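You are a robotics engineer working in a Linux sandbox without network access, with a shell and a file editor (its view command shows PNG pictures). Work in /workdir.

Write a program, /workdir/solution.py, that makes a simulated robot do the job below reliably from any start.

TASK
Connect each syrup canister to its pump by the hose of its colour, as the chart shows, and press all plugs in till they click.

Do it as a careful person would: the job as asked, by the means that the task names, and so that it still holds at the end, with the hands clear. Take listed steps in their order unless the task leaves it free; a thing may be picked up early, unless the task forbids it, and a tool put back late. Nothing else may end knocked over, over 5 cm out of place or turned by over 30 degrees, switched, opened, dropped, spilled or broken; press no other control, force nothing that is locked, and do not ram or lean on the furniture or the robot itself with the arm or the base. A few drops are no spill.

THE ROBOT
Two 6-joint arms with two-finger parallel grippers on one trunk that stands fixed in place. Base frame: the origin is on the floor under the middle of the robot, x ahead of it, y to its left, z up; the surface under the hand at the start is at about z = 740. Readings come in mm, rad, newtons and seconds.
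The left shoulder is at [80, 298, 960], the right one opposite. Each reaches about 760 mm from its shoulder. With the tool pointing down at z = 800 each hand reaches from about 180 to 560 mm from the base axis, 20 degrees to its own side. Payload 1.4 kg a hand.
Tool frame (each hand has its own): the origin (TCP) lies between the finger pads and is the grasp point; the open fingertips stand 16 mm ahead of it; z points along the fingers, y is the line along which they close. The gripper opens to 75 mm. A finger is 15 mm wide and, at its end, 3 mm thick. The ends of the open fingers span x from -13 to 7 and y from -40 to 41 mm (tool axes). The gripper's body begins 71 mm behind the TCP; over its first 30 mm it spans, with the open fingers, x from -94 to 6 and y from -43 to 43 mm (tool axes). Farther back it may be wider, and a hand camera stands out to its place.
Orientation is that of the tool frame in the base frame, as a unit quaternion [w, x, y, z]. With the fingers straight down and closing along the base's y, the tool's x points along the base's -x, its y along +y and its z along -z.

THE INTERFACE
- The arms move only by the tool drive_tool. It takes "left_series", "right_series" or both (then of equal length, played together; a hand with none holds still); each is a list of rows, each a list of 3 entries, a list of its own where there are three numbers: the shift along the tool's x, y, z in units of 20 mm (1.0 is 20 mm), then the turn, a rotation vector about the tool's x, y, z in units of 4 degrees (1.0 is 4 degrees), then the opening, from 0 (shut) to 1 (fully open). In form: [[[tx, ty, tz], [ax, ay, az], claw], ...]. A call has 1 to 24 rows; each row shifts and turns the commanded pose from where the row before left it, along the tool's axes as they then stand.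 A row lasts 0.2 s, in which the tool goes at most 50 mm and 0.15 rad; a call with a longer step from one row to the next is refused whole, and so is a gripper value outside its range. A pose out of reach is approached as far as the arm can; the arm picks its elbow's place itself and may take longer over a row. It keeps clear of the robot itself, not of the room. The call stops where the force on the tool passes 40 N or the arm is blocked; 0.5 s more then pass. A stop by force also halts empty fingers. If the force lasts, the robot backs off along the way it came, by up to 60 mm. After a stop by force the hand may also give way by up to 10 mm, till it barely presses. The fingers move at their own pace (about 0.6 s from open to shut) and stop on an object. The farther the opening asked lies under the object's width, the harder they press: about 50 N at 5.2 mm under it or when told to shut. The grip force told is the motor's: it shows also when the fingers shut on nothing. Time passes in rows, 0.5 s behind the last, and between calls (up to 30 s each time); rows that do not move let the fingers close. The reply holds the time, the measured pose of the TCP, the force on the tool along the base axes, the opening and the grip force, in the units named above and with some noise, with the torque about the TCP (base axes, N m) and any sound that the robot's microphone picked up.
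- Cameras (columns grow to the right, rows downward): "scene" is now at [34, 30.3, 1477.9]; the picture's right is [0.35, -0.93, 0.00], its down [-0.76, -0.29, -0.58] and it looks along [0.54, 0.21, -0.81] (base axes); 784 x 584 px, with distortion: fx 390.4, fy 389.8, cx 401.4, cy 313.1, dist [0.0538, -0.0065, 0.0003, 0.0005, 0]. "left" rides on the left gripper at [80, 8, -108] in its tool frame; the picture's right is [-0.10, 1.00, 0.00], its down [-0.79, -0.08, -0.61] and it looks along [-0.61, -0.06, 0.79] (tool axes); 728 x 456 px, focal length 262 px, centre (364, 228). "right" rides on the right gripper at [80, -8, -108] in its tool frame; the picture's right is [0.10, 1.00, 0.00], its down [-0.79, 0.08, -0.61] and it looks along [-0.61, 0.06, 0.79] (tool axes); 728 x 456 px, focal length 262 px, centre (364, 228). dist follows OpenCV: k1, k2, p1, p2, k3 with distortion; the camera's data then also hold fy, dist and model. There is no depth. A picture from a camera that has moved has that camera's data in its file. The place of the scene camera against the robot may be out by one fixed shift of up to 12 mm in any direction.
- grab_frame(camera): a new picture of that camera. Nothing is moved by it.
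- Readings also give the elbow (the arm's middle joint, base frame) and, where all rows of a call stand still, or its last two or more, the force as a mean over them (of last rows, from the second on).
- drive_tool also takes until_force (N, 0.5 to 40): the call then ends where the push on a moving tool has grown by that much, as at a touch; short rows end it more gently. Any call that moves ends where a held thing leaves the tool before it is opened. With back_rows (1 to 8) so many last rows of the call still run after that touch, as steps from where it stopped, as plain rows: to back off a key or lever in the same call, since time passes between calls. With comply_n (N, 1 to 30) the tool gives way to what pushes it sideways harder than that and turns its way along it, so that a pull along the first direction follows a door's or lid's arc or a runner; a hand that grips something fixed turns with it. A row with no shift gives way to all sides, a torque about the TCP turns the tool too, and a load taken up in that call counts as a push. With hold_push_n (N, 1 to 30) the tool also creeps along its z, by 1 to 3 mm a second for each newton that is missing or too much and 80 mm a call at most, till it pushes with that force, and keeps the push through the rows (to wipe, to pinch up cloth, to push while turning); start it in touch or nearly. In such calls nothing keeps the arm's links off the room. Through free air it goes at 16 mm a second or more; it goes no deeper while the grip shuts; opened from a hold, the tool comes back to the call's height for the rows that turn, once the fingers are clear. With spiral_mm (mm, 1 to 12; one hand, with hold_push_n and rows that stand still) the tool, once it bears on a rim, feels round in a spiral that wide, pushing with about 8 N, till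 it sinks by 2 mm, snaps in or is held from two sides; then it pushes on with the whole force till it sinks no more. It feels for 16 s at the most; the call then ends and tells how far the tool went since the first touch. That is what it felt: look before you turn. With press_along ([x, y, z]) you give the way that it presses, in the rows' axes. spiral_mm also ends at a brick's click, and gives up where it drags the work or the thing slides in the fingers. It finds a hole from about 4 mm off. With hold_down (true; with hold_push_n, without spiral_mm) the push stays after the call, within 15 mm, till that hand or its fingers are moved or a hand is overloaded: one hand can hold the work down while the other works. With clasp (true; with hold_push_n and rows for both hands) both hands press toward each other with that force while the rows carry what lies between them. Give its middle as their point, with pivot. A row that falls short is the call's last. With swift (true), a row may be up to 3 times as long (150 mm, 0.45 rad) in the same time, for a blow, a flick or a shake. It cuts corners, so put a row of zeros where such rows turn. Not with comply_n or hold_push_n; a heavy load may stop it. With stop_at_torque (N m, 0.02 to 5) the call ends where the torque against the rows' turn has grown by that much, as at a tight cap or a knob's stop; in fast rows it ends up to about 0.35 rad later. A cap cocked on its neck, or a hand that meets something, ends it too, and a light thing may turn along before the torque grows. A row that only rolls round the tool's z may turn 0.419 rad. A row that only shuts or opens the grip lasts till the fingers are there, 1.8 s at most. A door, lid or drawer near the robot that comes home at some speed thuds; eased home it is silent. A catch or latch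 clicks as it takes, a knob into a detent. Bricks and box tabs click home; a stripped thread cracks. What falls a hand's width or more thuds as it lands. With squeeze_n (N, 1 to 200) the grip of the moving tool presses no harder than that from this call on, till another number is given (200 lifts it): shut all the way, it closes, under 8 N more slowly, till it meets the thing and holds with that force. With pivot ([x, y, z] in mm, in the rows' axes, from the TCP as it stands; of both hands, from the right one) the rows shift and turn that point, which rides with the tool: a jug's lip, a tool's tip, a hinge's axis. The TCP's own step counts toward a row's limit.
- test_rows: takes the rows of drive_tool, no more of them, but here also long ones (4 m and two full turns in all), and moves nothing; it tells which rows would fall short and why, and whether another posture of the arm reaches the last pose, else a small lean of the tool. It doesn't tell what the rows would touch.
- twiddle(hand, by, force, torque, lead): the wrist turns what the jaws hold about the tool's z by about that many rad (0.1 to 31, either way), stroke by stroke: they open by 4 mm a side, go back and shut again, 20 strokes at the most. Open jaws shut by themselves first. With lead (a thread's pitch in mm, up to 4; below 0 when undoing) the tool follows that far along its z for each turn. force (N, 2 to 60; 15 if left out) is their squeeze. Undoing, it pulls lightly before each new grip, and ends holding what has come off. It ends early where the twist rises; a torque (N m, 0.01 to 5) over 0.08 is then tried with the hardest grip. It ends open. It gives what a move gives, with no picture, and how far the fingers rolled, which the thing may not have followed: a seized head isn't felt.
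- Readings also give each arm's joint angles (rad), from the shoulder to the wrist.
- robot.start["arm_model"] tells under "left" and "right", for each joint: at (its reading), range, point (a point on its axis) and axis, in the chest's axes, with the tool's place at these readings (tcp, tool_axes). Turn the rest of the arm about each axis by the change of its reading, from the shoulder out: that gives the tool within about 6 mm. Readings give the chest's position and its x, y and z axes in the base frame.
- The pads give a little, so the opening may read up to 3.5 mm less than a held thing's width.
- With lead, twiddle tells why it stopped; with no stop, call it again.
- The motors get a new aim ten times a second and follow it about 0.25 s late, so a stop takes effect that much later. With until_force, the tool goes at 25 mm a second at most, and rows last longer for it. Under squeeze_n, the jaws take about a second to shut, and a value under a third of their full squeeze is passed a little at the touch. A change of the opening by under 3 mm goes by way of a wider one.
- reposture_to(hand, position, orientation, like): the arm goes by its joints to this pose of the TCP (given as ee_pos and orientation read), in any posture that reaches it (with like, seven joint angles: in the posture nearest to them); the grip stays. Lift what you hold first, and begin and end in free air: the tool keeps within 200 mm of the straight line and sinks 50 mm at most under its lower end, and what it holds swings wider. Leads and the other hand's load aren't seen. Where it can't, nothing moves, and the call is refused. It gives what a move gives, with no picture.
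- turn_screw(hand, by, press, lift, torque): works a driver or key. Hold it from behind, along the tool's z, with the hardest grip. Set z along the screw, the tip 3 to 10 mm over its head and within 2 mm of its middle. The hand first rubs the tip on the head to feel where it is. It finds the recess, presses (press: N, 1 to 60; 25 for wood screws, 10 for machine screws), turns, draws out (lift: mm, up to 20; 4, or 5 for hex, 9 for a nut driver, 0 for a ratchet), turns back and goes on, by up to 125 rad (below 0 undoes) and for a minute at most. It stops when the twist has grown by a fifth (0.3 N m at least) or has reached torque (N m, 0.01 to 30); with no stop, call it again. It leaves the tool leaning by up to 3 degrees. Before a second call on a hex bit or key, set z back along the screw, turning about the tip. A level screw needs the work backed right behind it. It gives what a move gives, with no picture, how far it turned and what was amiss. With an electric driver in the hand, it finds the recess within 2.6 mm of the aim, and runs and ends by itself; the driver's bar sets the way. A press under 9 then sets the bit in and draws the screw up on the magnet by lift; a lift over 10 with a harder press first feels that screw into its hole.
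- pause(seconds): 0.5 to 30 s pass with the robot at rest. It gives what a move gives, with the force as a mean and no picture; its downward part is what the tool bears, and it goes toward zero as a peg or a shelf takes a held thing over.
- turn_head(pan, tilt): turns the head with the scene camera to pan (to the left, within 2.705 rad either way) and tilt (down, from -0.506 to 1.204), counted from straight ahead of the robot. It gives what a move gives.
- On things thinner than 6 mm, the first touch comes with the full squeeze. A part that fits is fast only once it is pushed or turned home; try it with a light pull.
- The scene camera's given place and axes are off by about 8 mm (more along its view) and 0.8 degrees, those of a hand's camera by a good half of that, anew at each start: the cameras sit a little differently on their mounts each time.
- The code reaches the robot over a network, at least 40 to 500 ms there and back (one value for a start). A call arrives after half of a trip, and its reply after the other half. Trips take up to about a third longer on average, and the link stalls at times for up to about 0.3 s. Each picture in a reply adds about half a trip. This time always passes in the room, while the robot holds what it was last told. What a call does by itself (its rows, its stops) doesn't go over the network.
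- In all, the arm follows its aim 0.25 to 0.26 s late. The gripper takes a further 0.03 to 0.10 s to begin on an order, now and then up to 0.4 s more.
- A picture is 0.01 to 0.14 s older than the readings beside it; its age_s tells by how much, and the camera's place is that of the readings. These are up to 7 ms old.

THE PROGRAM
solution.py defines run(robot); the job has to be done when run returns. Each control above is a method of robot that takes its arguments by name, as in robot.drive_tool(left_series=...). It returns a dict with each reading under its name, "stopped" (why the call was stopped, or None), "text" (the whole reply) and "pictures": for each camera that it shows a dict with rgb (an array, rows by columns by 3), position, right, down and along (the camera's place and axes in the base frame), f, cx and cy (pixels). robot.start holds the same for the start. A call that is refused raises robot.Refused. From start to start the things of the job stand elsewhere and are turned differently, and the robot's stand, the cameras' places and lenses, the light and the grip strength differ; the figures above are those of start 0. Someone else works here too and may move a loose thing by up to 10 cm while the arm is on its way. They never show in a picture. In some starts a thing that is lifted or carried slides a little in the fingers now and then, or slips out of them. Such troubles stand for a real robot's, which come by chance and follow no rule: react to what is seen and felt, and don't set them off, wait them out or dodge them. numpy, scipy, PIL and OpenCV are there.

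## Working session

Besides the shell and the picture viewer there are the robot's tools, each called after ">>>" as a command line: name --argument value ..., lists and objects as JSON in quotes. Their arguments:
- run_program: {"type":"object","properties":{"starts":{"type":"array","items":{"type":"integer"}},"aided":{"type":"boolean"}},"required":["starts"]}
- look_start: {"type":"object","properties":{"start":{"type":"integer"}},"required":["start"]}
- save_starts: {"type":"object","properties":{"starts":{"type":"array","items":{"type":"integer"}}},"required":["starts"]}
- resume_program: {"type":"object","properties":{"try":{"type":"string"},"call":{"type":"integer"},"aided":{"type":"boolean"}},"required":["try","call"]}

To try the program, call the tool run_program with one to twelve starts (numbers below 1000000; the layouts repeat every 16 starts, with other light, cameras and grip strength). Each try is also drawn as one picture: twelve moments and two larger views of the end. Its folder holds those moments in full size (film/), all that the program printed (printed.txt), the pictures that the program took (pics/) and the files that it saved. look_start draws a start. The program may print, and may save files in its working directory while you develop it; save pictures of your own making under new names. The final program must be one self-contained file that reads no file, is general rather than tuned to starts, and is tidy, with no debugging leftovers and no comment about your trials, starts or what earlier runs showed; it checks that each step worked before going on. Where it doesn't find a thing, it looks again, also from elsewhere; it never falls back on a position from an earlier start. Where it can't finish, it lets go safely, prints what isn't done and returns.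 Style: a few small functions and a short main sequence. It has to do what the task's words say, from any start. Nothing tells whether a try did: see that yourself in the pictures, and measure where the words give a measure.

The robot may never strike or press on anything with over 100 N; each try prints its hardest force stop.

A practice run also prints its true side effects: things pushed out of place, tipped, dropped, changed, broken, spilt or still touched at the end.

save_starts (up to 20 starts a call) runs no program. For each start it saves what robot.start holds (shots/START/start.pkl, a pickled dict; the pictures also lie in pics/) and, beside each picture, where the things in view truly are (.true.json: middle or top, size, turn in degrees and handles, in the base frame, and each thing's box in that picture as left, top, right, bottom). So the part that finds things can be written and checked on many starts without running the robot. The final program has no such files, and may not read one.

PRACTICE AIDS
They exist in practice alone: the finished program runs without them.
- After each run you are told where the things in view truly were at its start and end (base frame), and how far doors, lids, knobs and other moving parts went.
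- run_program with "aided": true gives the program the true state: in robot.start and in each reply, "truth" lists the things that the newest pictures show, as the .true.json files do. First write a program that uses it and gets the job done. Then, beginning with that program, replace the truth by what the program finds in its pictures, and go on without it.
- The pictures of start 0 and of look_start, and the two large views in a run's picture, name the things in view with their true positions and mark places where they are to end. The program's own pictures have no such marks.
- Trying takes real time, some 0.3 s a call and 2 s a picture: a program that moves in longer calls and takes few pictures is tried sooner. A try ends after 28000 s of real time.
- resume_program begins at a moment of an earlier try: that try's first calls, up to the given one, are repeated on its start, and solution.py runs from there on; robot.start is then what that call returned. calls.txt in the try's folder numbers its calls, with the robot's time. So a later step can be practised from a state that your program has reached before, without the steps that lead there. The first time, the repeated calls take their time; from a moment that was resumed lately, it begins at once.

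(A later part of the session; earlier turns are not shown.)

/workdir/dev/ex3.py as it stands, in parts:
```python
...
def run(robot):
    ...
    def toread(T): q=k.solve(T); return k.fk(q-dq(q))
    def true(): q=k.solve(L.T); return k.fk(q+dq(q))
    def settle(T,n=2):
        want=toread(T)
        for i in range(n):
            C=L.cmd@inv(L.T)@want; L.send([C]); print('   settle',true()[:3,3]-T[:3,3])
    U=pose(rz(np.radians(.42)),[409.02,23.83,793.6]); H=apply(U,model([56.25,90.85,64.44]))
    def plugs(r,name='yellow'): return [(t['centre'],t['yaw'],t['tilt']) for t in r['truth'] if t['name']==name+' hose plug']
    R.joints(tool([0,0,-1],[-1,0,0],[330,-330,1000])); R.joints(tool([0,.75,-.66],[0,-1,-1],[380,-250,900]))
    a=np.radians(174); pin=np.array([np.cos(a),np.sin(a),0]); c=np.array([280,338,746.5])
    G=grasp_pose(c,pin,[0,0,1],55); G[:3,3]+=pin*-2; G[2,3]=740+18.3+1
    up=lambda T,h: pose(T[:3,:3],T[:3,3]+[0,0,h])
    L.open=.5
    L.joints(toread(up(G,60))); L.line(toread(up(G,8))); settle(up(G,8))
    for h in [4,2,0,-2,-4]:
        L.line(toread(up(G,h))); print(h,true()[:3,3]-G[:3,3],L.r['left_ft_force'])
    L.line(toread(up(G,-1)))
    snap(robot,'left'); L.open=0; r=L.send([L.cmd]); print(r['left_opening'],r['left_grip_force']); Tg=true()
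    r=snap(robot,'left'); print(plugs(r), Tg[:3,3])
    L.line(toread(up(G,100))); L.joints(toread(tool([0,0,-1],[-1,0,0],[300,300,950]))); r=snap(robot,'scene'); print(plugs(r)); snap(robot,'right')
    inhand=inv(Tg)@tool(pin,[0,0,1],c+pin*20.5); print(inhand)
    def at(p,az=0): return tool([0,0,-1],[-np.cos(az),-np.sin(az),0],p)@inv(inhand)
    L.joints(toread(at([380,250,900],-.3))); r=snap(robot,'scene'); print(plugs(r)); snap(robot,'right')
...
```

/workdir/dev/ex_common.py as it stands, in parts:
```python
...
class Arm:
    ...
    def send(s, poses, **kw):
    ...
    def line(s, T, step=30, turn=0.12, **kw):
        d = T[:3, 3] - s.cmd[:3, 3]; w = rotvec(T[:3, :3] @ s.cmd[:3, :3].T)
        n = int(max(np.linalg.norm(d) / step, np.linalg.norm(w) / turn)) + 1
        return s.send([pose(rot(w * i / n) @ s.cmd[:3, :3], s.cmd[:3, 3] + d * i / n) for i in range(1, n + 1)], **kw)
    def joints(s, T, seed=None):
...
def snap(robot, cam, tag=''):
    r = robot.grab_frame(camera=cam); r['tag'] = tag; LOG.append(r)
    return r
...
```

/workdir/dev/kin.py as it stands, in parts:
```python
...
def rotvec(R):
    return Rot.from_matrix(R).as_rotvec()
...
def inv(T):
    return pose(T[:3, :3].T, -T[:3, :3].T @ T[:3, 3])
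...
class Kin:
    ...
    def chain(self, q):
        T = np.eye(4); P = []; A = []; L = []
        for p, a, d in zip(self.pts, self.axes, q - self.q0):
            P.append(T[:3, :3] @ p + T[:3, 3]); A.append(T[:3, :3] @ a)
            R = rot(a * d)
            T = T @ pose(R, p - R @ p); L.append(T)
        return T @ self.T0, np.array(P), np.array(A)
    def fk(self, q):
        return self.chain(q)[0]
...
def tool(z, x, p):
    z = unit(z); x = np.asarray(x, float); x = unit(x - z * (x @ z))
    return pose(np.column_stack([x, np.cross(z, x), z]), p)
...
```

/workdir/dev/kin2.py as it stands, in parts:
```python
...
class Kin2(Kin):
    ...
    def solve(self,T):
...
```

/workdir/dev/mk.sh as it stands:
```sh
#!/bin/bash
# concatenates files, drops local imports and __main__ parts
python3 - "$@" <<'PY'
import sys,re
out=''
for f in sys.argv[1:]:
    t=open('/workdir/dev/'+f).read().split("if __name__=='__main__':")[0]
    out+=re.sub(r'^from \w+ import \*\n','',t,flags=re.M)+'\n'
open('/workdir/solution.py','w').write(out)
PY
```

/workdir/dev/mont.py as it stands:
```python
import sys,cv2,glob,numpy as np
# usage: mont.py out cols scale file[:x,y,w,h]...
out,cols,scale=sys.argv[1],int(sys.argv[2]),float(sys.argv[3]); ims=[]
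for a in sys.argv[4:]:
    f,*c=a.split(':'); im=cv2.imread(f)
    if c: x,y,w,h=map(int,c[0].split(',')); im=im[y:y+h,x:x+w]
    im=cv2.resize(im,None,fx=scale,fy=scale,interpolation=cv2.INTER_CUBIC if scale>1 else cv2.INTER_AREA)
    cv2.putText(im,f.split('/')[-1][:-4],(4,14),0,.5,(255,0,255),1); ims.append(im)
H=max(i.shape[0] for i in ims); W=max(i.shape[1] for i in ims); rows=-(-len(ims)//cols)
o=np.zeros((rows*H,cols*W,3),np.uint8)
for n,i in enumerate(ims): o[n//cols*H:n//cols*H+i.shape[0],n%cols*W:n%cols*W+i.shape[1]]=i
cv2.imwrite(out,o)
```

```bash
cd /workdir/runs/006_start8; head -12 printed.txt | cut -c1-330; python3 ../../dev/mont.py /tmp/a.png 2 4 $(ls pics/*left.png | tail -2 | head -1):300,150,150,130 $(ls pics/*right.png | tail -1):290,130,150,130
```

```text
dict_keys(['stopped', 'text', 'clock', 'left_ee_pos', 'left_orientation', 'left_ft_force', 'left_wrist_torque', 'left_opening', 'left_grip_force', 'left_joint angles', 'left_elbow', 'right_ee_pos', 'right_orientation', 'right_ft_force', 'right_wrist_torque', 'right_opening', 'right_grip_force', 'right_joint angles', 'right_elbow
[395.5, 54.5, 810.1] [-10.4, 7.0, 13.9] [-0.01, 0.23, 0.01] 11.9 ['clock: 39.6'] ['stopped', 'text', 'clock', 'truth', 'pictures']
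[395.8, 54.6, 809.8] [-12.5, 9.8, 18.8] [0.0, 0.22, -0.09] 11.9 ['clock: 40.5'] ['stopped', 'text', 'clock', 'truth', 'pictures']
[395.7, 54.8, 809.5] [-16.3, 10.7, 20.7] [-0.05, 0.28, -0.05] 11.9 ['clock: 41.3'] ['stopped', 'text', 'clock', 'truth', 'pictures']
[395.7, 54.9, 809.1] [-19.8, 13.1, 25.6] [-0.06, 0.26, -0.09] 11.9 ['clock: 42.1'] ['stopped', 'text', 'clock', 'truth', 'pictures']
[395.6, 54.8, 808.9] [-20.5, 14.6, 27.1] [-0.09, 0.33, -0.11] 11.9 ['clock: 43.0'] ['stopped', 'text', 'clock', 'truth', 'pictures']
[395.4, 55.4, 810.8] [0.6, -0.4, -1.0] [0.03, 0.02, 0.0] 11.9 ['clock: 43.9', 'stops so far: 1, the hardest at 44 N', 'stopped in row 1 (left hand): the force on the tool passed its limit at 44 N (the readings are from after the stop); the commanded pose is now the measured one'] ['stopped', 'text', 'clock', 'stops so far', 'sto
[([405.0, 48.0, 810.0], 1), ([531.0, 288.0, 756.0], 46)]
[395.5, 55.3, 811.1] [1.6, -0.9, -3.6] [-0.08, -0.04, 0.03] 11.9 ['clock: 45.2', 'stops so far: 1, the hardest at 44 N'] ['stopped', 'text', 'clock', 'stops so far', 'truth', 'pictures']
[395.4, 55.2, 811.6] [5.2, -3.5, -7.6] [-0.04, -0.1, 0.02] 11.9 ['clock: 46.1', 'stops so far: 1, the hardest at 44 N'] ['stopped', 'text', 'clock', 'stops so far', 'truth', 'pictures']
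[395.1, 54.7, 812.0] [6.7, -4.9, -9.9] [-0.08, -0.09, -0.02] 11.9 ['clock: 47.0', 'stops so far: 1, the hardest at 44 N'] ['stopped', 'text', 'clock', 'stops so far', 'truth', 'pictures']
[396.4, 53.4, 825.6] [1.6, -0.8, -2.8] [-0.03, -0.03, 0.01] 11.9 ['clock: 47.8', 'stops so far: 1, the hardest at 44 N'] ['stopped', 'text', 'clock', 'stops so far', 'truth', 'pictures']
```

View /tmp/a.png

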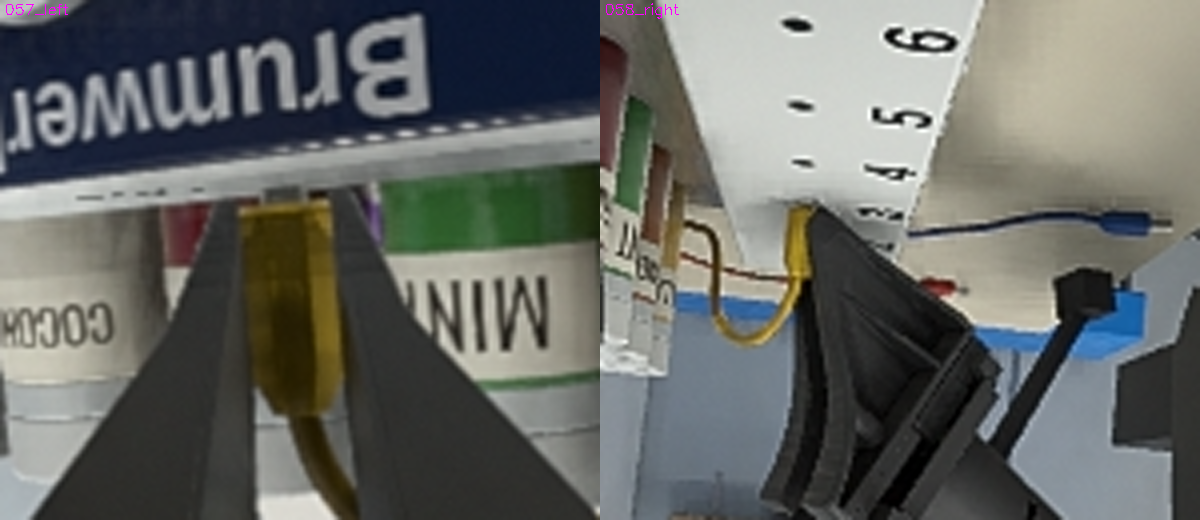

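```bash
cd /workdir/dev && python3 - <<'EOF'
t=open('ex3.py').read()
t=t[:t.index("    for h in [4,2,0,-2,-4]")].replace("G[:3,3]+=pin*-2","G[:3,3]+=pin*-8")
t+='''
    L.line(toread(up(G,-2)))
    L.open=0; r=L.send([L.cmd]); print(r['left_opening'],r['left_grip_force']); Tg=true()
    r=snap(robot,'left'); print(plugs(r), Tg[:3,3])
    L.line(toread(up(G,100))); L.joints(toread(tool([0,0,-1],[-1,0,0],[300,300,950])))
    inhand=inv(Tg)@tool(pin,[0,0,1],c+pin*20.5); print(inhand)
    def at(p,az=0): return tool([0,0,-1],[-np.cos(az),-np.sin(az),0],p)@inv(inhand)
    L.joints(toread(at([380,250,900],-.3)))
    L.line(toread(at(H[2]+[0,0,30],-.5)))
    L.line(toread(at(H[2]+[0,0,4],-.5))); settle(at(H[2]+[0,0,4],-.5),3); r=snap(robot,'left'); print(plugs(r),(true()@inhand)[:3,3],H[2])
    known=('left_','right_','chest','head pan','clock')
    for i in range(13):
        r=L.send([up(L.cmd,-3)]); T,P,A=k.chain(k.solve(L.T)); Jm=np.vstack([np.cross(A,T[:3,3]-P).T/1000,A.T])
        print(i,(true()@inhand)[:3,3]-H[2],r['left_ft_force'],'lag',(k.solve(L.cmd)-k.solve(L.T))*1000,'tau',Jm.T@np.r_[r['left_ft_force'],r['left_wrist_torque']],[l for l in r['text'].split('\\n') if not l.startswith(known)])
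        if r['stopped'] or np.linalg.norm(r['left_ft_force'])>32: break
    r=snap(robot,'left'); print(plugs(r)); snap(robot,'right')
'''
open('ex5.py','w').write(t)
EOF
./mk.sh kin.py kin2.py ba.py ba2.py ex_common.py ex5.py
```

```text
(no output)
```

>>> run_program --starts '[8]' --aided true

```text
start 8: the program ran to its end; ended at 36 s after 33 calls; force stops 0; side effects: yellow hose a is still touched; picture: runs/007_start8/film.png
truly, at the start (base frame, mm): yellow hose middle [425.0, 362.0, 743.0]; yellow hose plug middle [280.0, 338.0, 746.0], turned -96.0 degrees; yellow hose plug middle [563.0, 308.0, 746.0], turned -96.0 degrees; orange hose middle [393.0, -410.0, 743.0]; orange hose plug middle [245.0, -412.0, 746.0], turned -74.0 degrees; orange hose plug middle [519.0, -334.0, 746.0], turned -74.0 degrees; green hose middle [525.0, -246.0, 745.0]; green hose plug middle [395.0, -179.0, 747.0], turned -101.0 degrees; green hose plug middle [671.0, -233.0, 746.0], turned -101.0 degrees; red hose middle [450.0, 472.0, 743.0]; red hose plug middle [304.0, 447.0, 746.0], turned -96.0 degrees; red hose plug middle [588.0, 419.0, 746.0], turned -96.0 degrees; blue hose middle [358.0, 263.0, 743.0]; blue hose plug middle [224.0, 202.0, 746.0], turned -81.0 degrees; blue hose plug middle [505.0, 248.0, 746.0], turned -81.0 degrees; purple hose middle [401.0, -185.0, 743.0]
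truly, at the end (base frame, mm): yellow hose middle [465.0, 151.0, 808.0]; yellow hose plug middle [406.0, 47.0, 808.0], turned -97.0 degrees; yellow hose plug middle [532.0, 286.0, 755.0], turned 69.0 degrees; orange hose middle [393.0, -410.0, 743.0]; orange hose plug middle [245.0, -412.0, 746.0], turned -74.0 degrees; orange hose plug middle [519.0, -334.0, 746.0], turned -74.0 degrees; green hose middle [525.0, -246.0, 745.0]; green hose plug middle [395.0, -179.0, 747.0], turned -101.0 degrees; green hose plug middle [671.0, -233.0, 746.0], turned -101.0 degrees; red hose middle [450.0, 472.0, 743.0]; red hose plug middle [304.0, 447.0, 746.0], turned -96.0 degrees; red hose plug middle [588.0, 419.0, 746.0], turned -96.0 degrees; blue hose middle [358.0, 263.0, 743.0]; blue hose plug middle [224.0, 202.0, 746.0], turned -81.0 degrees; blue hose plug middle [505.0, 248.0, 746.0], turned -81.0 degrees; purple hose middle [401.0, -185.0, 743.0]
07] ["left joints allow a turn about the tool's z of: [2.094, -1.92]"]
1 [-0.23 -0.08  0.33] [0.0, 0.6, 1.5] lag [ 2.    7.55  2.97 -7.5   3.1  -1.65] tau [-0.19 -0.47 -0.25 -0.12  0.06 -0.  ] ["left joints allow a turn about the tool's z of: [2.094, -1.92]"]
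2 [ 0.33  0.05 -1.43] [-2.9, 1.9, 5.0] lag [ 2.31 10.64  1.45 -5.51  1.25 -2.32] tau [ 0.07 -1.44 -0.15 -0.19  0.04 -0.  ] ["left joints allow a turn about the tool's z of: [2.094, -1.92]"]
3 [ 0.46  0.58 -3.61] [-2.2, 2.6, 3.4] lag [ 3.48 13.85 -2.01 -2.59  1.79 -0.64] tau [-0.35 -0.83  0.31  0.05  0.19 -0.03] ["left joints allow a turn about the tool's z of: [2.094, -1.92]"]
4 [ 0.65  0.25 -4.74] [-5.2, 2.3, 7.1] lag [ 2.52 20.15 -1.31 -7.97  0.42 -0.76] tau [ 0.47 -1.85  0.16 -0.08 -0.1   0.05] ["left joints allow a turn about the tool's z of: [2.094, -1.92]"]
5 [ 0.7   0.52 -5.79] [-6.6, 4.4, 9.5] lag [  3.31  28.31  -2.   -14.47   1.24   0.26] tau [ 0.14 -2.49  0.34 -0.11  0.06 -0.02] ["left joints allow a turn about the tool's z of: [2.094, -1.92]"]
6 [ 0.98 -0.27 -6.3 ] [-7.5, 4.6, 11.5] lag [-0.02 34.62 -5.36 -9.99 -3.69  0.65] tau [ 0.26 -3.14  0.09 -0.32  0.07  0.  ] ["left joints allow a turn about the tool's z of: [2.094, -1.92]"]
7 [ 2.78  0.1  -6.81] [-9.0, 4.5, 11.1] lag [ 1.29 39.27 -7.04 -4.74 -7.21  3.45] tau [ 0.68 -2.87  0.62 -0.13 -0.11  0.04] ["left joints allow a turn about the tool's z of: [2.094, -1.92]"]
8 [ 2.82 -1.69 -7.15] [-11.0, 7.5, 15.3] lag [ -4.63  45.47  -7.79  -3.7  -13.52   2.62] tau [ 0.22 -3.97  0.77 -0.23  0.14 -0.07] ["left joints allow a turn about the tool's z of: [2.094, -1.92]"]
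9 [  3.48  -0.73 -10.6 ] [-10.7, 6.9, 13.4] lag [ -2.97  42.84 -10.58   3.27 -16.25   1.48] tau [ 0.28 -3.43  1.01 -0.18  0.13 -0.01] ["left joints allow a turn about the tool's z of: [2.094, -1.92]", 'heard: snap']
10 [  3.77  -0.62 -10.83] [-13.0, 8.0, 16.9] lag [ -1.07  51.85 -16.29   7.24 -12.93   2.78] tau [ 0.48 -4.33  1.09 -0.29  0.09 -0.01] ["left joints allow a turn about the tool's z of: [2.094, -1.92]"]
11 [  4.1   -0.63 -10.92] [-15.7, 10.8, 21.1] lag [ -0.44  63.59 -15.54  -4.27 -12.22   3.71] tau [ 0.16 -5.46  1.33 -0.42  0.32 -0.08] ["left joints allow a turn about the tool's z of: [2.094, -1.92]"]
12 [  4.51  -0.6  -10.97] [-16.4, 11.0, 21.3] lag [ -1.18  73.11 -19.48  -3.76 -15.34   3.57] tau [ 0.27 -5.47  1.51 -0.42  0.3  -0.09] ["left joints allow a turn about the tool's z of: [2.094, -1.92]"]
[([406.0, 47.0, 808.0], -97.0, 4), ([532.0, 286.0, 755.0], 69.0, 47)]
```

```bash
cd /workdir/runs/007_start8; head -12 printed.txt | cut -c1-330; python3 ../../dev/mont.py /tmp/a.png 3 3.5 $(ls pics/*left.png | tail -2 | head -1):300,150,150,130 $(ls pics/*left.png | tail -1):300,150,150,130 $(ls pics/*right.png | tail -1):290,130,150,130
```

```text
   settle [-0.33 -0.72 -0.34]
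   settle [-0.33 -0.72 -0.34]
12.1 55.1
[([279.0, 333.0, 746.0], -97.0, 90), ([563.0, 308.0, 746.0], -96.0, 90)] [292.73 335.94 758.66]
[[ 0.57  0.    0.82 20.41]
 [-0.    1.   -0.    0.67]
 [-0.82  0.    0.57 29.07]
 [ 0.    0.    0.    1.  ]]
   settle [ 0.25  0.34 -0.4 ]
   settle [ 0.35  0.44 -0.4 ]
   settle [-0.92  0.13 -0.41]
[([404.0, 47.0, 821.0], -96.0, 1), ([529.0, 282.0, 757.0], 69.0, 41)] [407.97  51.87 797.24] [408.81  51.95 793.6 ]
```

View /tmp/a.png

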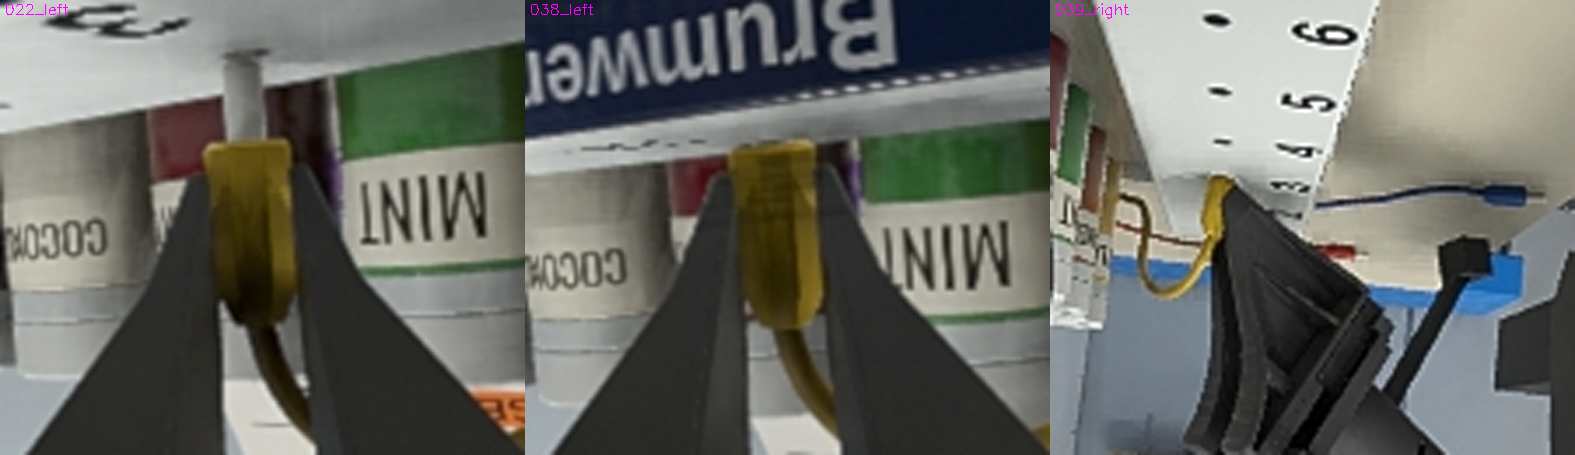

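```bash
cd /workdir/dev && python3 - <<'EOF'
t=open('ex5.py').read()
t=t[:t.index("    L.line(toread(at(H[2]+[0,0,4],-.5)))")]
t+='''
    KS=np.array([80,80,80,10,10,10.])
    def jac(q):
        T,P,A=k.chain(q); return np.vstack([np.cross(A,(T@inhand)[:3,3]-P).T/1000,A.T])
    def qsend(qs):
        a=k.solve(L.cmd); P=[]
        for b in qs:
            n=int(np.abs(b-a).max()/.05)+1; P+=[k.fk(a+(b-a)*(i+1)/n) for i in range(n)]; a=b
        return L.send(P)
    def tip(): return (true()@inhand)[:3,3]-H[2]
    fwd=np.array([np.cos(-.5),np.sin(-.5),0]); lat=np.array([-fwd[1],fwd[0],0])
    def tl(): t=tip(); return np.array([t@fwd,t@lat,t[2]])
    T=at(H[2]+fwd*-14+[0,0,5],-.5); L.line(toread(T)); settle(T,2); q0=k.solve(L.cmd)
    q0=q0+k.solve(toread(up(T,-2)))-k.solve(toread(T))
    for F in [0,2,4,6,9,12,6,0]:
        q=q0+jac(q0).T@[0,0,-F,0,0,0]/KS; qsend([q]); r=L.send([L.cmd]*4)
        print('F',F,tl(),r['left_ft_force'],'lag',(q-k.solve(L.T))*1000,'tau',jac(k.solve(L.T))[:3].T@r['left_ft_force'],r['left_wrist_torque'])
    for off in [(0,0),(1.5,0),(3,0),(-1.5,0),(-3,0),(0,1.5),(0,-1.5),(0,3),(0,-3)]:
        T=at(H[2]+fwd*off[0]+lat*off[1]+[0,0,6.5],-.5); qsend([k.solve(toread(up(T,5)))]); L.line(toread(T))
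        want=toread(T)
        for i in range(3): L.send([L.cmd@inv(L.T)@want])
        out=[tl()]; q0=k.solve(L.cmd); dz=k.solve(toread(up(T,-1)))-k.solve(toread(T))
        for h,F in [(3,0),(5,1),(6,3),(8,5)]:
            r=qsend([q0+dz*h+jac(q0).T@[0,0,-F,0,0,0]/KS]); out.append(tl())
        print(off,*out,r['left_ft_force'])
        qsend([q0+dz*8,q0-dz*10])
    r=snap(robot,'left'); print(plugs(r),tip()+H[2])
'''
open('ex6.py','w').write(t)
EOF
./mk.sh kin.py kin2.py ba.py ba2.py ex_common.py ex6.py
```

```text
(no output)
```

>>> run_program --starts '[8]' --aided true

```text
start 8: the program crashed; ended at 43 s after 32 calls; force stops 0; side effects: yellow hose a is still touched; yellow hose is still touched; picture: runs/008_start8/film.png
truly, at the start (base frame, mm): yellow hose middle [425.0, 362.0, 743.0]; yellow hose plug middle [280.0, 338.0, 746.0], turned -96.0 degrees; yellow hose plug middle [563.0, 308.0, 746.0], turned -96.0 degrees; orange hose middle [393.0, -410.0, 743.0]; orange hose plug middle [245.0, -412.0, 746.0], turned -74.0 degrees; orange hose plug middle [519.0, -334.0, 746.0], turned -74.0 degrees; green hose middle [525.0, -246.0, 745.0]; green hose plug middle [395.0, -179.0, 747.0], turned -101.0 degrees; green hose plug middle [671.0, -233.0, 746.0], turned -101.0 degrees; red hose middle [450.0, 472.0, 743.0]; red hose plug middle [304.0, 447.0, 746.0], turned -96.0 degrees; red hose plug middle [588.0, 419.0, 746.0], turned -96.0 degrees; blue hose middle [358.0, 263.0, 743.0]; blue hose plug middle [224.0, 202.0, 746.0], turned -81.0 degrees; blue hose plug middle [505.0, 248.0, 746.0], turned -81.0 degrees; purple hose middle [401.0, -185.0, 743.0]
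truly, at the end (base frame, mm): yellow hose middle [459.0, 131.0, 868.0]; yellow hose plug middle [431.0, 28.0, 896.0], turned -96.0 degrees; yellow hose plug middle [481.0, 247.0, 760.0], turned 101.0 degrees; orange hose middle [393.0, -410.0, 743.0]; orange hose plug middle [245.0, -412.0, 746.0], turned -74.0 degrees; orange hose plug middle [519.0, -334.0, 746.0], turned -74.0 degrees; green hose middle [525.0, -246.0, 745.0]; green hose plug middle [395.0, -179.0, 747.0], turned -101.0 degrees; green hose plug middle [671.0, -233.0, 746.0], turned -101.0 degrees; red hose middle [450.0, 472.0, 743.0]; red hose plug middle [304.0, 447.0, 746.0], turned -96.0 degrees; red hose plug middle [588.0, 419.0, 746.0], turned -96.0 degrees; blue hose middle [358.0, 263.0, 743.0]; blue hose plug middle [224.0, 202.0, 746.0], turned -81.0 degrees; blue hose plug middle [505.0, 248.0, 746.0], turned -81.0 degrees; purple hose middle [401.0, -185.0, 743.0]
   settle [-0.34 -0.01  0.28]
   settle [-0.04  0.07 -1.16]
12.2 54.8
[([277.0, 334.0, 747.0], -98.0, 90), ([564.0, 308.0, 746.0], -96.0, 90)] [291.75 336.34 757.86]
[[ 0.57  0.    0.82 19.98]
 [ 0.    1.   -0.    0.35]
 [-0.82  0.    0.57 27.88]
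 [ 0.    0.    0.    1.  ]]
   settle [ 0.28 -0.45  0.34]
   settle [ 0.28 -0.36  0.13]
F 0 [-12.92  -0.39   5.13] [-0.8, 0.4, 1.6] lag [-2.47  6.96  1.55  8.76 -0.25 -2.76] tau [ 0.06 -0.49 -0.15 -0.11 -0.01  0.  ] [0.06, 0.06, -0.03]
F 2 [-13.39  -0.42   4.58] [0.7, 0.6, 4.1] lag [-6.1  16.09 11.92 37.44 -9.98 -3.34] tau [-0.37 -1.64 -1.38 -0.77  0.22 -0.06] [0.03, 0.03, -0.03]
F 4 [-13.4    0.92   4.06] [-1.1, 0.8, 5.4] lag [ 0.28 24.8  19.33 73.42 -3.85  1.05] tau [ 0.   -1.9  -1.16 -0.68  0.07 -0.01] [0.04, -0.05, 0.01]
F 6 [-13.91   0.48   3.72] [-1.2, 1.1, 7.5] lag [ -2.44  34.78  28.29 104.12 -10.4   -2.31] tau [-0.07 -2.68 -1.71 -0.99  0.13 -0.03] [-0.03, -0.03, -0.02]
F 9 [-14.11   1.08   2.58] [-1.5, 0.9, 9.6] lag [  0.64  46.33  41.24 155.61  -9.14   0.6 ] tau [ 0.06 -3.48 -2.32 -1.34  0.09 -0.01] [-0.04, -0.09, 0.01]
STOP stopped in row 2 (left hand): the arm was blocked; the commanded pose is now the measured one
F 12 [-12.28   1.17   5.22] [0.2, -0.4, -1.0] lag [  1.37  64.64  50.78 219.07 -13.92  -2.1 ] tau [ 0.09  0.33  0.15  0.1  -0.05  0.02] [-0.01, -0.05, 0.02]
F 6 [12.25 -2.39 36.7 ] [0.5, -1.0, -0.4] lag [  1.06  61.98  37.47 203.27  -9.59   3.13] tau [ 0.23  0.03 -0.25 -0.1  -0.11  0.04] [0.0, 0.03, -0.01]
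F 0 [37.66 -4.55 80.54] [-0.8, -0.8, -0.7] lag [  5.08  69.43  24.29 209.08  -4.68   2.29] tau [ 0.52  0.32  0.32  0.18 -0.22  0.07] [-0.03, 0.03, 0.03]
Traceback (most recent call last):
  File "solution.py", line 235, in run
    T=at(H[2]+fwd*off[0]+lat*off[1]+[0,0,6.5],-.5); qsend([k.solve(toread(up(T,5)))]); L.line(toread(T))
                                                                   ~~~~~~^^^^^^^^^
  File "solution.py", line 194, in toread
    def toread(T): q=k.solve(T); return k.fk(q-dq(q))
                                               ~~^^^
  File "solution.py", line 193, in dq
    def dq(q): g=grav(k,q); return off+flex*g+gb*np.tanh(g/.1)
                                   ~~~^~~~~~~
ValueError: operands could not be broadcast together with shapes (2,) (6,)
```

```bash
cd /workdir/runs/008_start8; head -22 printed.txt | tail -14| cut -c1-330
```

```text
   settle [ 0.28 -0.45  0.34]
   settle [ 0.28 -0.36  0.13]
F 0 [-12.92  -0.39   5.13] [-0.8, 0.4, 1.6] lag [-2.47  6.96  1.55  8.76 -0.25 -2.76] tau [ 0.06 -0.49 -0.15 -0.11 -0.01  0.  ] [0.06, 0.06, -0.03]
F 2 [-13.39  -0.42   4.58] [0.7, 0.6, 4.1] lag [-6.1  16.09 11.92 37.44 -9.98 -3.34] tau [-0.37 -1.64 -1.38 -0.77  0.22 -0.06] [0.03, 0.03, -0.03]
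F 4 [-13.4    0.92   4.06] [-1.1, 0.8, 5.4] lag [ 0.28 24.8  19.33 73.42 -3.85  1.05] tau [ 0.   -1.9  -1.16 -0.68  0.07 -0.01] [0.04, -0.05, 0.01]
F 6 [-13.91   0.48   3.72] [-1.2, 1.1, 7.5] lag [ -2.44  34.78  28.29 104.12 -10.4   -2.31] tau [-0.07 -2.68 -1.71 -0.99  0.13 -0.03] [-0.03, -0.03, -0.02]
F 9 [-14.11   1.08   2.58] [-1.5, 0.9, 9.6] lag [  0.64  46.33  41.24 155.61  -9.14   0.6 ] tau [ 0.06 -3.48 -2.32 -1.34  0.09 -0.01] [-0.04, -0.09, 0.01]
STOP stopped in row 2 (left hand): the arm was blocked; the commanded pose is now the measured one
F 12 [-12.28   1.17   5.22] [0.2, -0.4, -1.0] lag [  1.37  64.64  50.78 219.07 -13.92  -2.1 ] tau [ 0.09  0.33  0.15  0.1  -0.05  0.02] [-0.01, -0.05, 0.02]
F 6 [12.25 -2.39 36.7 ] [0.5, -1.0, -0.4] lag [  1.06  61.98  37.47 203.27  -9.59   3.13] tau [ 0.23  0.03 -0.25 -0.1  -0.11  0.04] [0.0, 0.03, -0.01]
F 0 [37.66 -4.55 80.54] [-0.8, -0.8, -0.7] lag [  5.08  69.43  24.29 209.08  -4.68   2.29] tau [ 0.52  0.32  0.32  0.18 -0.22  0.07] [-0.03, 0.03, 0.03]
Traceback (most recent call last):
```

```bash
cd /workdir/dev && python3 - <<'EOF'
t=open('ex6.py').read()
t=t.replace("for F in [0,2,4,6,9,12,6,0]:","for F in []:").replace("for off in [(0,0),(1.5,0),(3,0),(-1.5,0),(-3,0),(0,1.5),(0,-1.5),(0,3),(0,-3)]","for o in [(0,0),(1.5,0),(3,0),(4.5,0),(-1.5,0),(-3,0),(-4.5,0),(0,1.5),(0,-1.5),(0,3),(0,-3)]").replace("off[0]","o[0]").replace("off[1]","o[1]").replace("print(off,","print(o,")
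t=t.replace("H[2]+fwd*o[0]+lat*o[1]+[0,0,6.5]","H[2]+fwd*o[0]+lat*o[1]+[0,0,8]").replace("[(3,0),(5,1),(6,3),(8,5)]","[(4,0),(6,1),(8,3),(11,3)]").replace("dz*8,q0-dz*10","dz*8,q0-dz*14")
t+='''
    T=at(H[2]+[0,0,8],-.5); L.line(toread(T)); settle(T,2); q0=k.solve(L.cmd); dz=k.solve(toread(up(T,-1)))-k.solve(toread(T))
    known=('left','right_','chest','head pan','clock')
    for h,F,Fl in [(6,0,0),(9,2,0),(13,3,0),(15,5,0),(16,7,0),(17,9,0),(18,11,2),(18,13,4),(18,15,6),(18,17,8),(18,19,10),(18,22,13)]:
        q=q0+dz*h+jac(q0).T@np.r_[np.array([0,0,-F])+fwd*Fl,0,0,0]/KS; r=qsend([q])
        print(F,Fl,tl(),r['left_ft_force'],'lead',np.linalg.norm(L.cmd[:3,3]-L.T[:3,3]).round(),np.linalg.norm(rotvec(L.cmd[:3,:3].T@L.T[:3,:3])).round(2),[l for l in r['text'].split('\\n') if not l.startswith(known)])
        if r['stopped']: break
    r=snap(robot,'left'); print(plugs(r),tip()+H[2])
'''
open('ex6.py','w').write(t)
EOF
./mk.sh kin.py kin2.py ba.py ba2.py ex_common.py ex6.py
```

```text
(no output)
```

>>> run_program --starts '[8]' --aided true

```text
start 8: the program ran to its end; ended at 137 s after 143 calls; force stops 0; side effects: yellow hose a is still touched; yellow hose is still touched; picture: runs/009_start8/film.png
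truly, at the start (base frame, mm): yellow hose middle [425.0, 362.0, 743.0]; yellow hose plug middle [280.0, 338.0, 746.0], turned -96.0 degrees; yellow hose plug middle [563.0, 308.0, 746.0], turned -96.0 degrees; orange hose middle [393.0, -410.0, 743.0]; orange hose plug middle [245.0, -412.0, 746.0], turned -74.0 degrees; orange hose plug middle [519.0, -334.0, 746.0], turned -74.0 degrees; green hose middle [525.0, -246.0, 745.0]; green hose plug middle [395.0, -179.0, 747.0], turned -101.0 degrees; green hose plug middle [671.0, -233.0, 746.0], turned -101.0 degrees; red hose middle [450.0, 472.0, 743.0]; red hose plug middle [304.0, 447.0, 746.0], turned -96.0 degrees; red hose plug middle [588.0, 419.0, 746.0], turned -96.0 degrees; blue hose middle [358.0, 263.0, 743.0]; blue hose plug middle [224.0, 202.0, 746.0], turned -81.0 degrees; blue hose plug middle [505.0, 248.0, 746.0], turned -81.0 degrees; purple hose middle [401.0, -185.0, 743.0]
truly, at the end (base frame, mm): yellow hose middle [465.0, 151.0, 806.0]; yellow hose plug middle [405.0, 48.0, 808.0], turned -96.0 degrees; yellow hose plug middle [534.0, 286.0, 755.0], turned 68.0 degrees; orange hose middle [393.0, -410.0, 743.0]; orange hose plug middle [245.0, -412.0, 746.0], turned -74.0 degrees; orange hose plug middle [519.0, -334.0, 746.0], turned -74.0 degrees; green hose middle [525.0, -246.0, 745.0]; green hose plug middle [395.0, -179.0, 747.0], turned -101.0 degrees; green hose plug middle [671.0, -233.0, 746.0], turned -101.0 degrees; red hose middle [450.0, 472.0, 743.0]; red hose plug middle [304.0, 447.0, 746.0], turned -96.0 degrees; red hose plug middle [588.0, 419.0, 746.0], turned -96.0 degrees; blue hose middle [358.0, 263.0, 743.0]; blue hose plug middle [224.0, 202.0, 746.0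], turned -81.0 degrees; blue hose plug middle [505.0, 248.0, 746.0], turned -81.0 degrees; purple hose middle [401.0, -185.0, 743.0]
 [ 0.    1.    0.    0.06]
 [-0.82  0.    0.57 28.92]
 [ 0.    0.    0.    1.  ]]
   settle [-0.39  0.16 -0.61]
   settle [-0.29  0.35 -0.88]
(0, 0) [-1.32  1.22  6.58] [0.2  0.87 4.62] [0.17 0.71 1.67] [-0.29  0.21 -0.21] [ 0.1   0.07 -1.36] [-0.5, 0.5, 4.1]
(1.5, 0) [ 1.18 -0.33  7.55] [ 3.65 -1.24  7.62] [-0.06  0.08  1.65] [ 0.18  0.83 -0.16] [ 0.22  1.   -1.55] [-2.4, 0.7, 4.1]
(3, 0) [ 2.07 -0.2   7.03] [ 3.15 -0.87  4.3 ] [ 3.21 -0.54  3.39] [ 3.09 -0.52  2.37] [4.15 0.09 2.33] [-3.8, 2.2, 7.7]
(4.5, 0) [4.75 0.   7.39] [ 4.99 -0.15  3.86] [4.52 0.25 2.93] [4.22 0.36 2.47] [ 4.6  -0.77  2.17] [-4.7, 3.3, 8.2]
(-1.5, 0) [-0.8   0.1   8.01] [-1.98  0.39  4.29] [-2.04  0.93  3.07] [-1.95  0.18  1.89] [-0.11 -0.15 -0.74] [-0.2, 0.3, 3.6]
(-3, 0) [-2.45  0.31  7.75] [-3.08  0.36  4.76] [-3.56  0.03  3.46] [-3.29 -0.27  2.51] [-0.35 -0.59 -0.35] [-0.9, 1.5, 4.3]
(-4.5, 0) [-3.78 -0.99  7.97] [-3.71 -1.6   4.47] [-4.32  0.1   3.17] [-4.26  0.01  2.68] [-2.68 -0.1   2.13] [-1.4, 1.2, 5.2]
(0, 1.5) [-0.57  1.6   6.65] [0.79 1.39 6.19] [-0.68  2.01  2.1 ] [-0.16  1.53 -0.24] [-0.16  1.03 -1.31] [-0.5, -0.4, 4.0]
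(0, -1.5) [ 0.09 -1.45  7.85] [ 1.14 -1.12  4.26] [-0.33 -2.11  2.97] [-0.51 -1.71  2.39] [-0.16  0.5  -3.89] [-1.1, 0.5, 5.4]
(0, 3) [0.03 3.07 7.65] [0.41 2.7  4.06] [-0.7   3.56  2.91] [-1.03  3.41  2.3 ] [-0.36  1.03 -1.27] [-2.2, 1.6, 4.7]
(0, -3) [ 1.04 -4.06  8.03] [ 1.14 -4.52  4.53] [ 0.22 -4.05  3.07] [-0.26 -5.02  2.49] [ 0.77 -3.49  2.68] [-3.3, 2.8, 5.9]
[([402.0, 45.0, 836.0], -96.0, 1), ([528.0, 275.0, 756.0], 67.0, 44)] [406.02  48.96 812.15]
   settle [-0.04  0.24 -0.89]
   settle [-0.64 -0.78 -1.09]
0 0 [ 0.8  -0.43  1.81] [-4.8, 3.7, 9.7] lead 1.0 0.01 []
2 0 [-0.13  0.24 -0.32] [-0.3, -0.9, 2.1] lead 18.0 0.05 []
3 0 [-0.22  0.38 -3.98] [-1.1, 1.6, 6.3] lead 26.0 0.08 []
5 0 [-0.58  1.36 -5.26] [-0.6, -0.2, 6.8] lead 43.0 0.14 []
7 0 [-0.76  0.99 -6.21] [-1.0, 1.8, 10.2] lead 60.0 0.19 []
9 0 [-1.5   0.54 -7.29] [-0.3, 1.1, 11.3] lead 75.0 0.24 []
11 2 [ -1.51   1.21 -11.37] [-1.7, 0.7, 10.8] lead 73.0 0.24 ['heard: snap']
13 4 [ -1.3    1.45 -11.38] [-2.3, 1.3, 11.7] lead 73.0 0.24 []
15 6 [ -1.     1.73 -11.58] [-4.0, 1.4, 13.6] lead 73.0 0.24 []
17 8 [ -0.91   1.78 -11.77] [-6.8, 3.1, 16.6] lead 74.0 0.24 []
19 10 [ -0.91   1.85 -12.02] [-12.0, 5.6, 18.3] lead 73.0 0.24 []
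22 13 [ -0.75   2.17 -11.93] [-9.6, 5.6, 19.2] lead 74.0 0.24 []
[([405.0, 48.0, 808.0], -96.0, 0), ([534.0, 286.0, 755.0], 68.0, 48)] [409.2   54.22 781.67]
```

```bash
cd /workdir/runs/009_start8; tail -n +11 printed.txt | head -14 | cut -c1-330
```

```text
(0, 0) [-1.32  1.22  6.58] [0.2  0.87 4.62] [0.17 0.71 1.67] [-0.29  0.21 -0.21] [ 0.1   0.07 -1.36] [-0.5, 0.5, 4.1]
(1.5, 0) [ 1.18 -0.33  7.55] [ 3.65 -1.24  7.62] [-0.06  0.08  1.65] [ 0.18  0.83 -0.16] [ 0.22  1.   -1.55] [-2.4, 0.7, 4.1]
(3, 0) [ 2.07 -0.2   7.03] [ 3.15 -0.87  4.3 ] [ 3.21 -0.54  3.39] [ 3.09 -0.52  2.37] [4.15 0.09 2.33] [-3.8, 2.2, 7.7]
(4.5, 0) [4.75 0.   7.39] [ 4.99 -0.15  3.86] [4.52 0.25 2.93] [4.22 0.36 2.47] [ 4.6  -0.77  2.17] [-4.7, 3.3, 8.2]
(-1.5, 0) [-0.8   0.1   8.01] [-1.98  0.39  4.29] [-2.04  0.93  3.07] [-1.95  0.18  1.89] [-0.11 -0.15 -0.74] [-0.2, 0.3, 3.6]
(-3, 0) [-2.45  0.31  7.75] [-3.08  0.36  4.76] [-3.56  0.03  3.46] [-3.29 -0.27  2.51] [-0.35 -0.59 -0.35] [-0.9, 1.5, 4.3]
(-4.5, 0) [-3.78 -0.99  7.97] [-3.71 -1.6   4.47] [-4.32  0.1   3.17] [-4.26  0.01  2.68] [-2.68 -0.1   2.13] [-1.4, 1.2, 5.2]
(0, 1.5) [-0.57  1.6   6.65] [0.79 1.39 6.19] [-0.68  2.01  2.1 ] [-0.16  1.53 -0.24] [-0.16  1.03 -1.31] [-0.5, -0.4, 4.0]
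(0, -1.5) [ 0.09 -1.45  7.85] [ 1.14 -1.12  4.26] [-0.33 -2.11  2.97] [-0.51 -1.71  2.39] [-0.16  0.5  -3.89] [-1.1, 0.5, 5.4]
(0, 3) [0.03 3.07 7.65] [0.41 2.7  4.06] [-0.7   3.56  2.91] [-1.03  3.41  2.3 ] [-0.36  1.03 -1.27] [-2.2, 1.6, 4.7]
(0, -3) [ 1.04 -4.06  8.03] [ 1.14 -4.52  4.53] [ 0.22 -4.05  3.07] [-0.26 -5.02  2.49] [ 0.77 -3.49  2.68] [-3.3, 2.8, 5.9]
[([402.0, 45.0, 836.0], -96.0, 1), ([528.0, 275.0, 756.0], 67.0, 44)] [406.02  48.96 812.15]
   settle [-0.04  0.24 -0.89]
   settle [-0.64 -0.78 -1.09]
```

```bash
cd /workdir/dev && cat > colstat.py <<'EOF'
import pickle,json,cv2,numpy as np
np.set_printoptions(precision=2,suppress=True,linewidth=200)
S={}; tab=[]
for s in range(16):
    d=pickle.load(open(f'../shots/{s}/start.pkl','rb'))
    for c in ['scene','left','right']:
        rgb=d['pictures'][c]['rgb']; hsv=cv2.cvtColor(rgb.astype(np.float32)/255,cv2.COLOR_RGB2HSV)
        for t in json.load(open(f'../shots/{s}/pics/000_{c}.true.json'))['things']:
            if 'plug' in t['name'] and 'box' in t:
                l,tp,r,b=t['box']; P=hsv[max(tp,0):b+1,max(l,0):r+1].reshape(-1,3); P=P[P[:,2]>.15]
                if len(P)<30: continue
                k=P[np.argsort(-P[:,1])[:len(P)//5]]; h=(k[:,0]+30)%360-30
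                S.setdefault(t['name'].split()[0],[]).append([np.median(h),np.median(k[:,1]),np.median(k[:,2])])
                Q=hsv[max(tp-8,0):b+9,max(l-8,0):r+9].reshape(-1,3); tab.append(np.median(Q,0))
for k,v in list(S.items())+[('table',tab)]: print(k,len(v),np.percentile(v,[2,10,50,90,98],axis=0).T.tolist().__repr__()[:0],*np.percentile(v,[2,10,50,90,98],axis=0).T)
EOF
python3 colstat.py; cat ../runs/009_start8/pics/*left.json | tail -c 300; ls ../runs/009_start8/pics; MUJOCO_GL=osmesa timeout 20 python3 -c "
import mujoco
m=mujoco.MjModel.from_xml_string('<mujoco><worldbody><geom size=\".1\"/></worldbody></mujoco>');r=mujoco.Renderer(m,100,100);print('osmesa ok')" 2>&1 | tail -1;  MUJOCO_GL=egl timeout 20 python3 -c "
import mujoco
m=mujoco.MjModel.from_xml_string('<mujoco><worldbody><geom size=\".1\"/></worldbody></mujoco>');r=mujoco.Renderer(m,100,100);print('egl ok')" 2>&1 | tail -1
```

```text
yellow 55  [43.01 43.82 45.88 48.61 50.32] [0.6  0.75 0.8  0.85 0.86] [0.5  0.62 0.77 0.98 1.  ]
orange 71  [22.26 23.08 24.4  25.71 27.76] [0.73 0.75 0.8  0.83 0.85] [0.6  0.65 0.78 0.93 0.99]
green 66  [125.16 126.9  132.6  136.74 137.75] [0.48 0.5  0.55 0.6  0.61] [0.36 0.38 0.49 0.59 0.63]
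red 63  [1.65 2.25 3.44 4.39 5.43] [0.66 0.7  0.74 0.77 0.79] [0.48 0.51 0.61 0.77 0.88]
blue 58  [216.74 216.89 217.79 219.   219.74] [0.59 0.61 0.66 0.69 0.71] [0.43 0.45 0.53 0.69 0.8 ]
purple 30  [267.66 269.62 278.39 286.71 287.99] [0.47 0.49 0.52 0.56 0.56] [0.41 0.46 0.53 0.6  0.69]
table 343  [32.73 35.4  41.14 50.   66.05] [0.08 0.11 0.18 0.25 0.27] [0.46 0.56 0.71 0.9  1.  ]
.0497, 0.9966], "along": [0.8291, -0.5583, 0.0276], "f": 262.0, "cx": 364.0, "cy": 228.0, "age_s": 0.113}{"position": [282.6, 131.2, 810.5], "right": [0.5496, 0.8309, 0.087], "down": [-0.0746, -0.0549, 0.9957], "along": [0.8321, -0.5538, 0.0318], "f": 262.0, "cx": 364.0, "cy": 228.0, "age_s": 0.115}000_left.json
000_left.png
000_right.json
000_right.png
000_scene.json
000_scene.png
011_left.json
011_left.png
149_left.json
149_left.png
167_left.json
167_left.png
AttributeError: 'NoneType' object has no attribute 'glGetError'
AttributeError: 'NoneType' object has no attribute 'eglQueryString'
```

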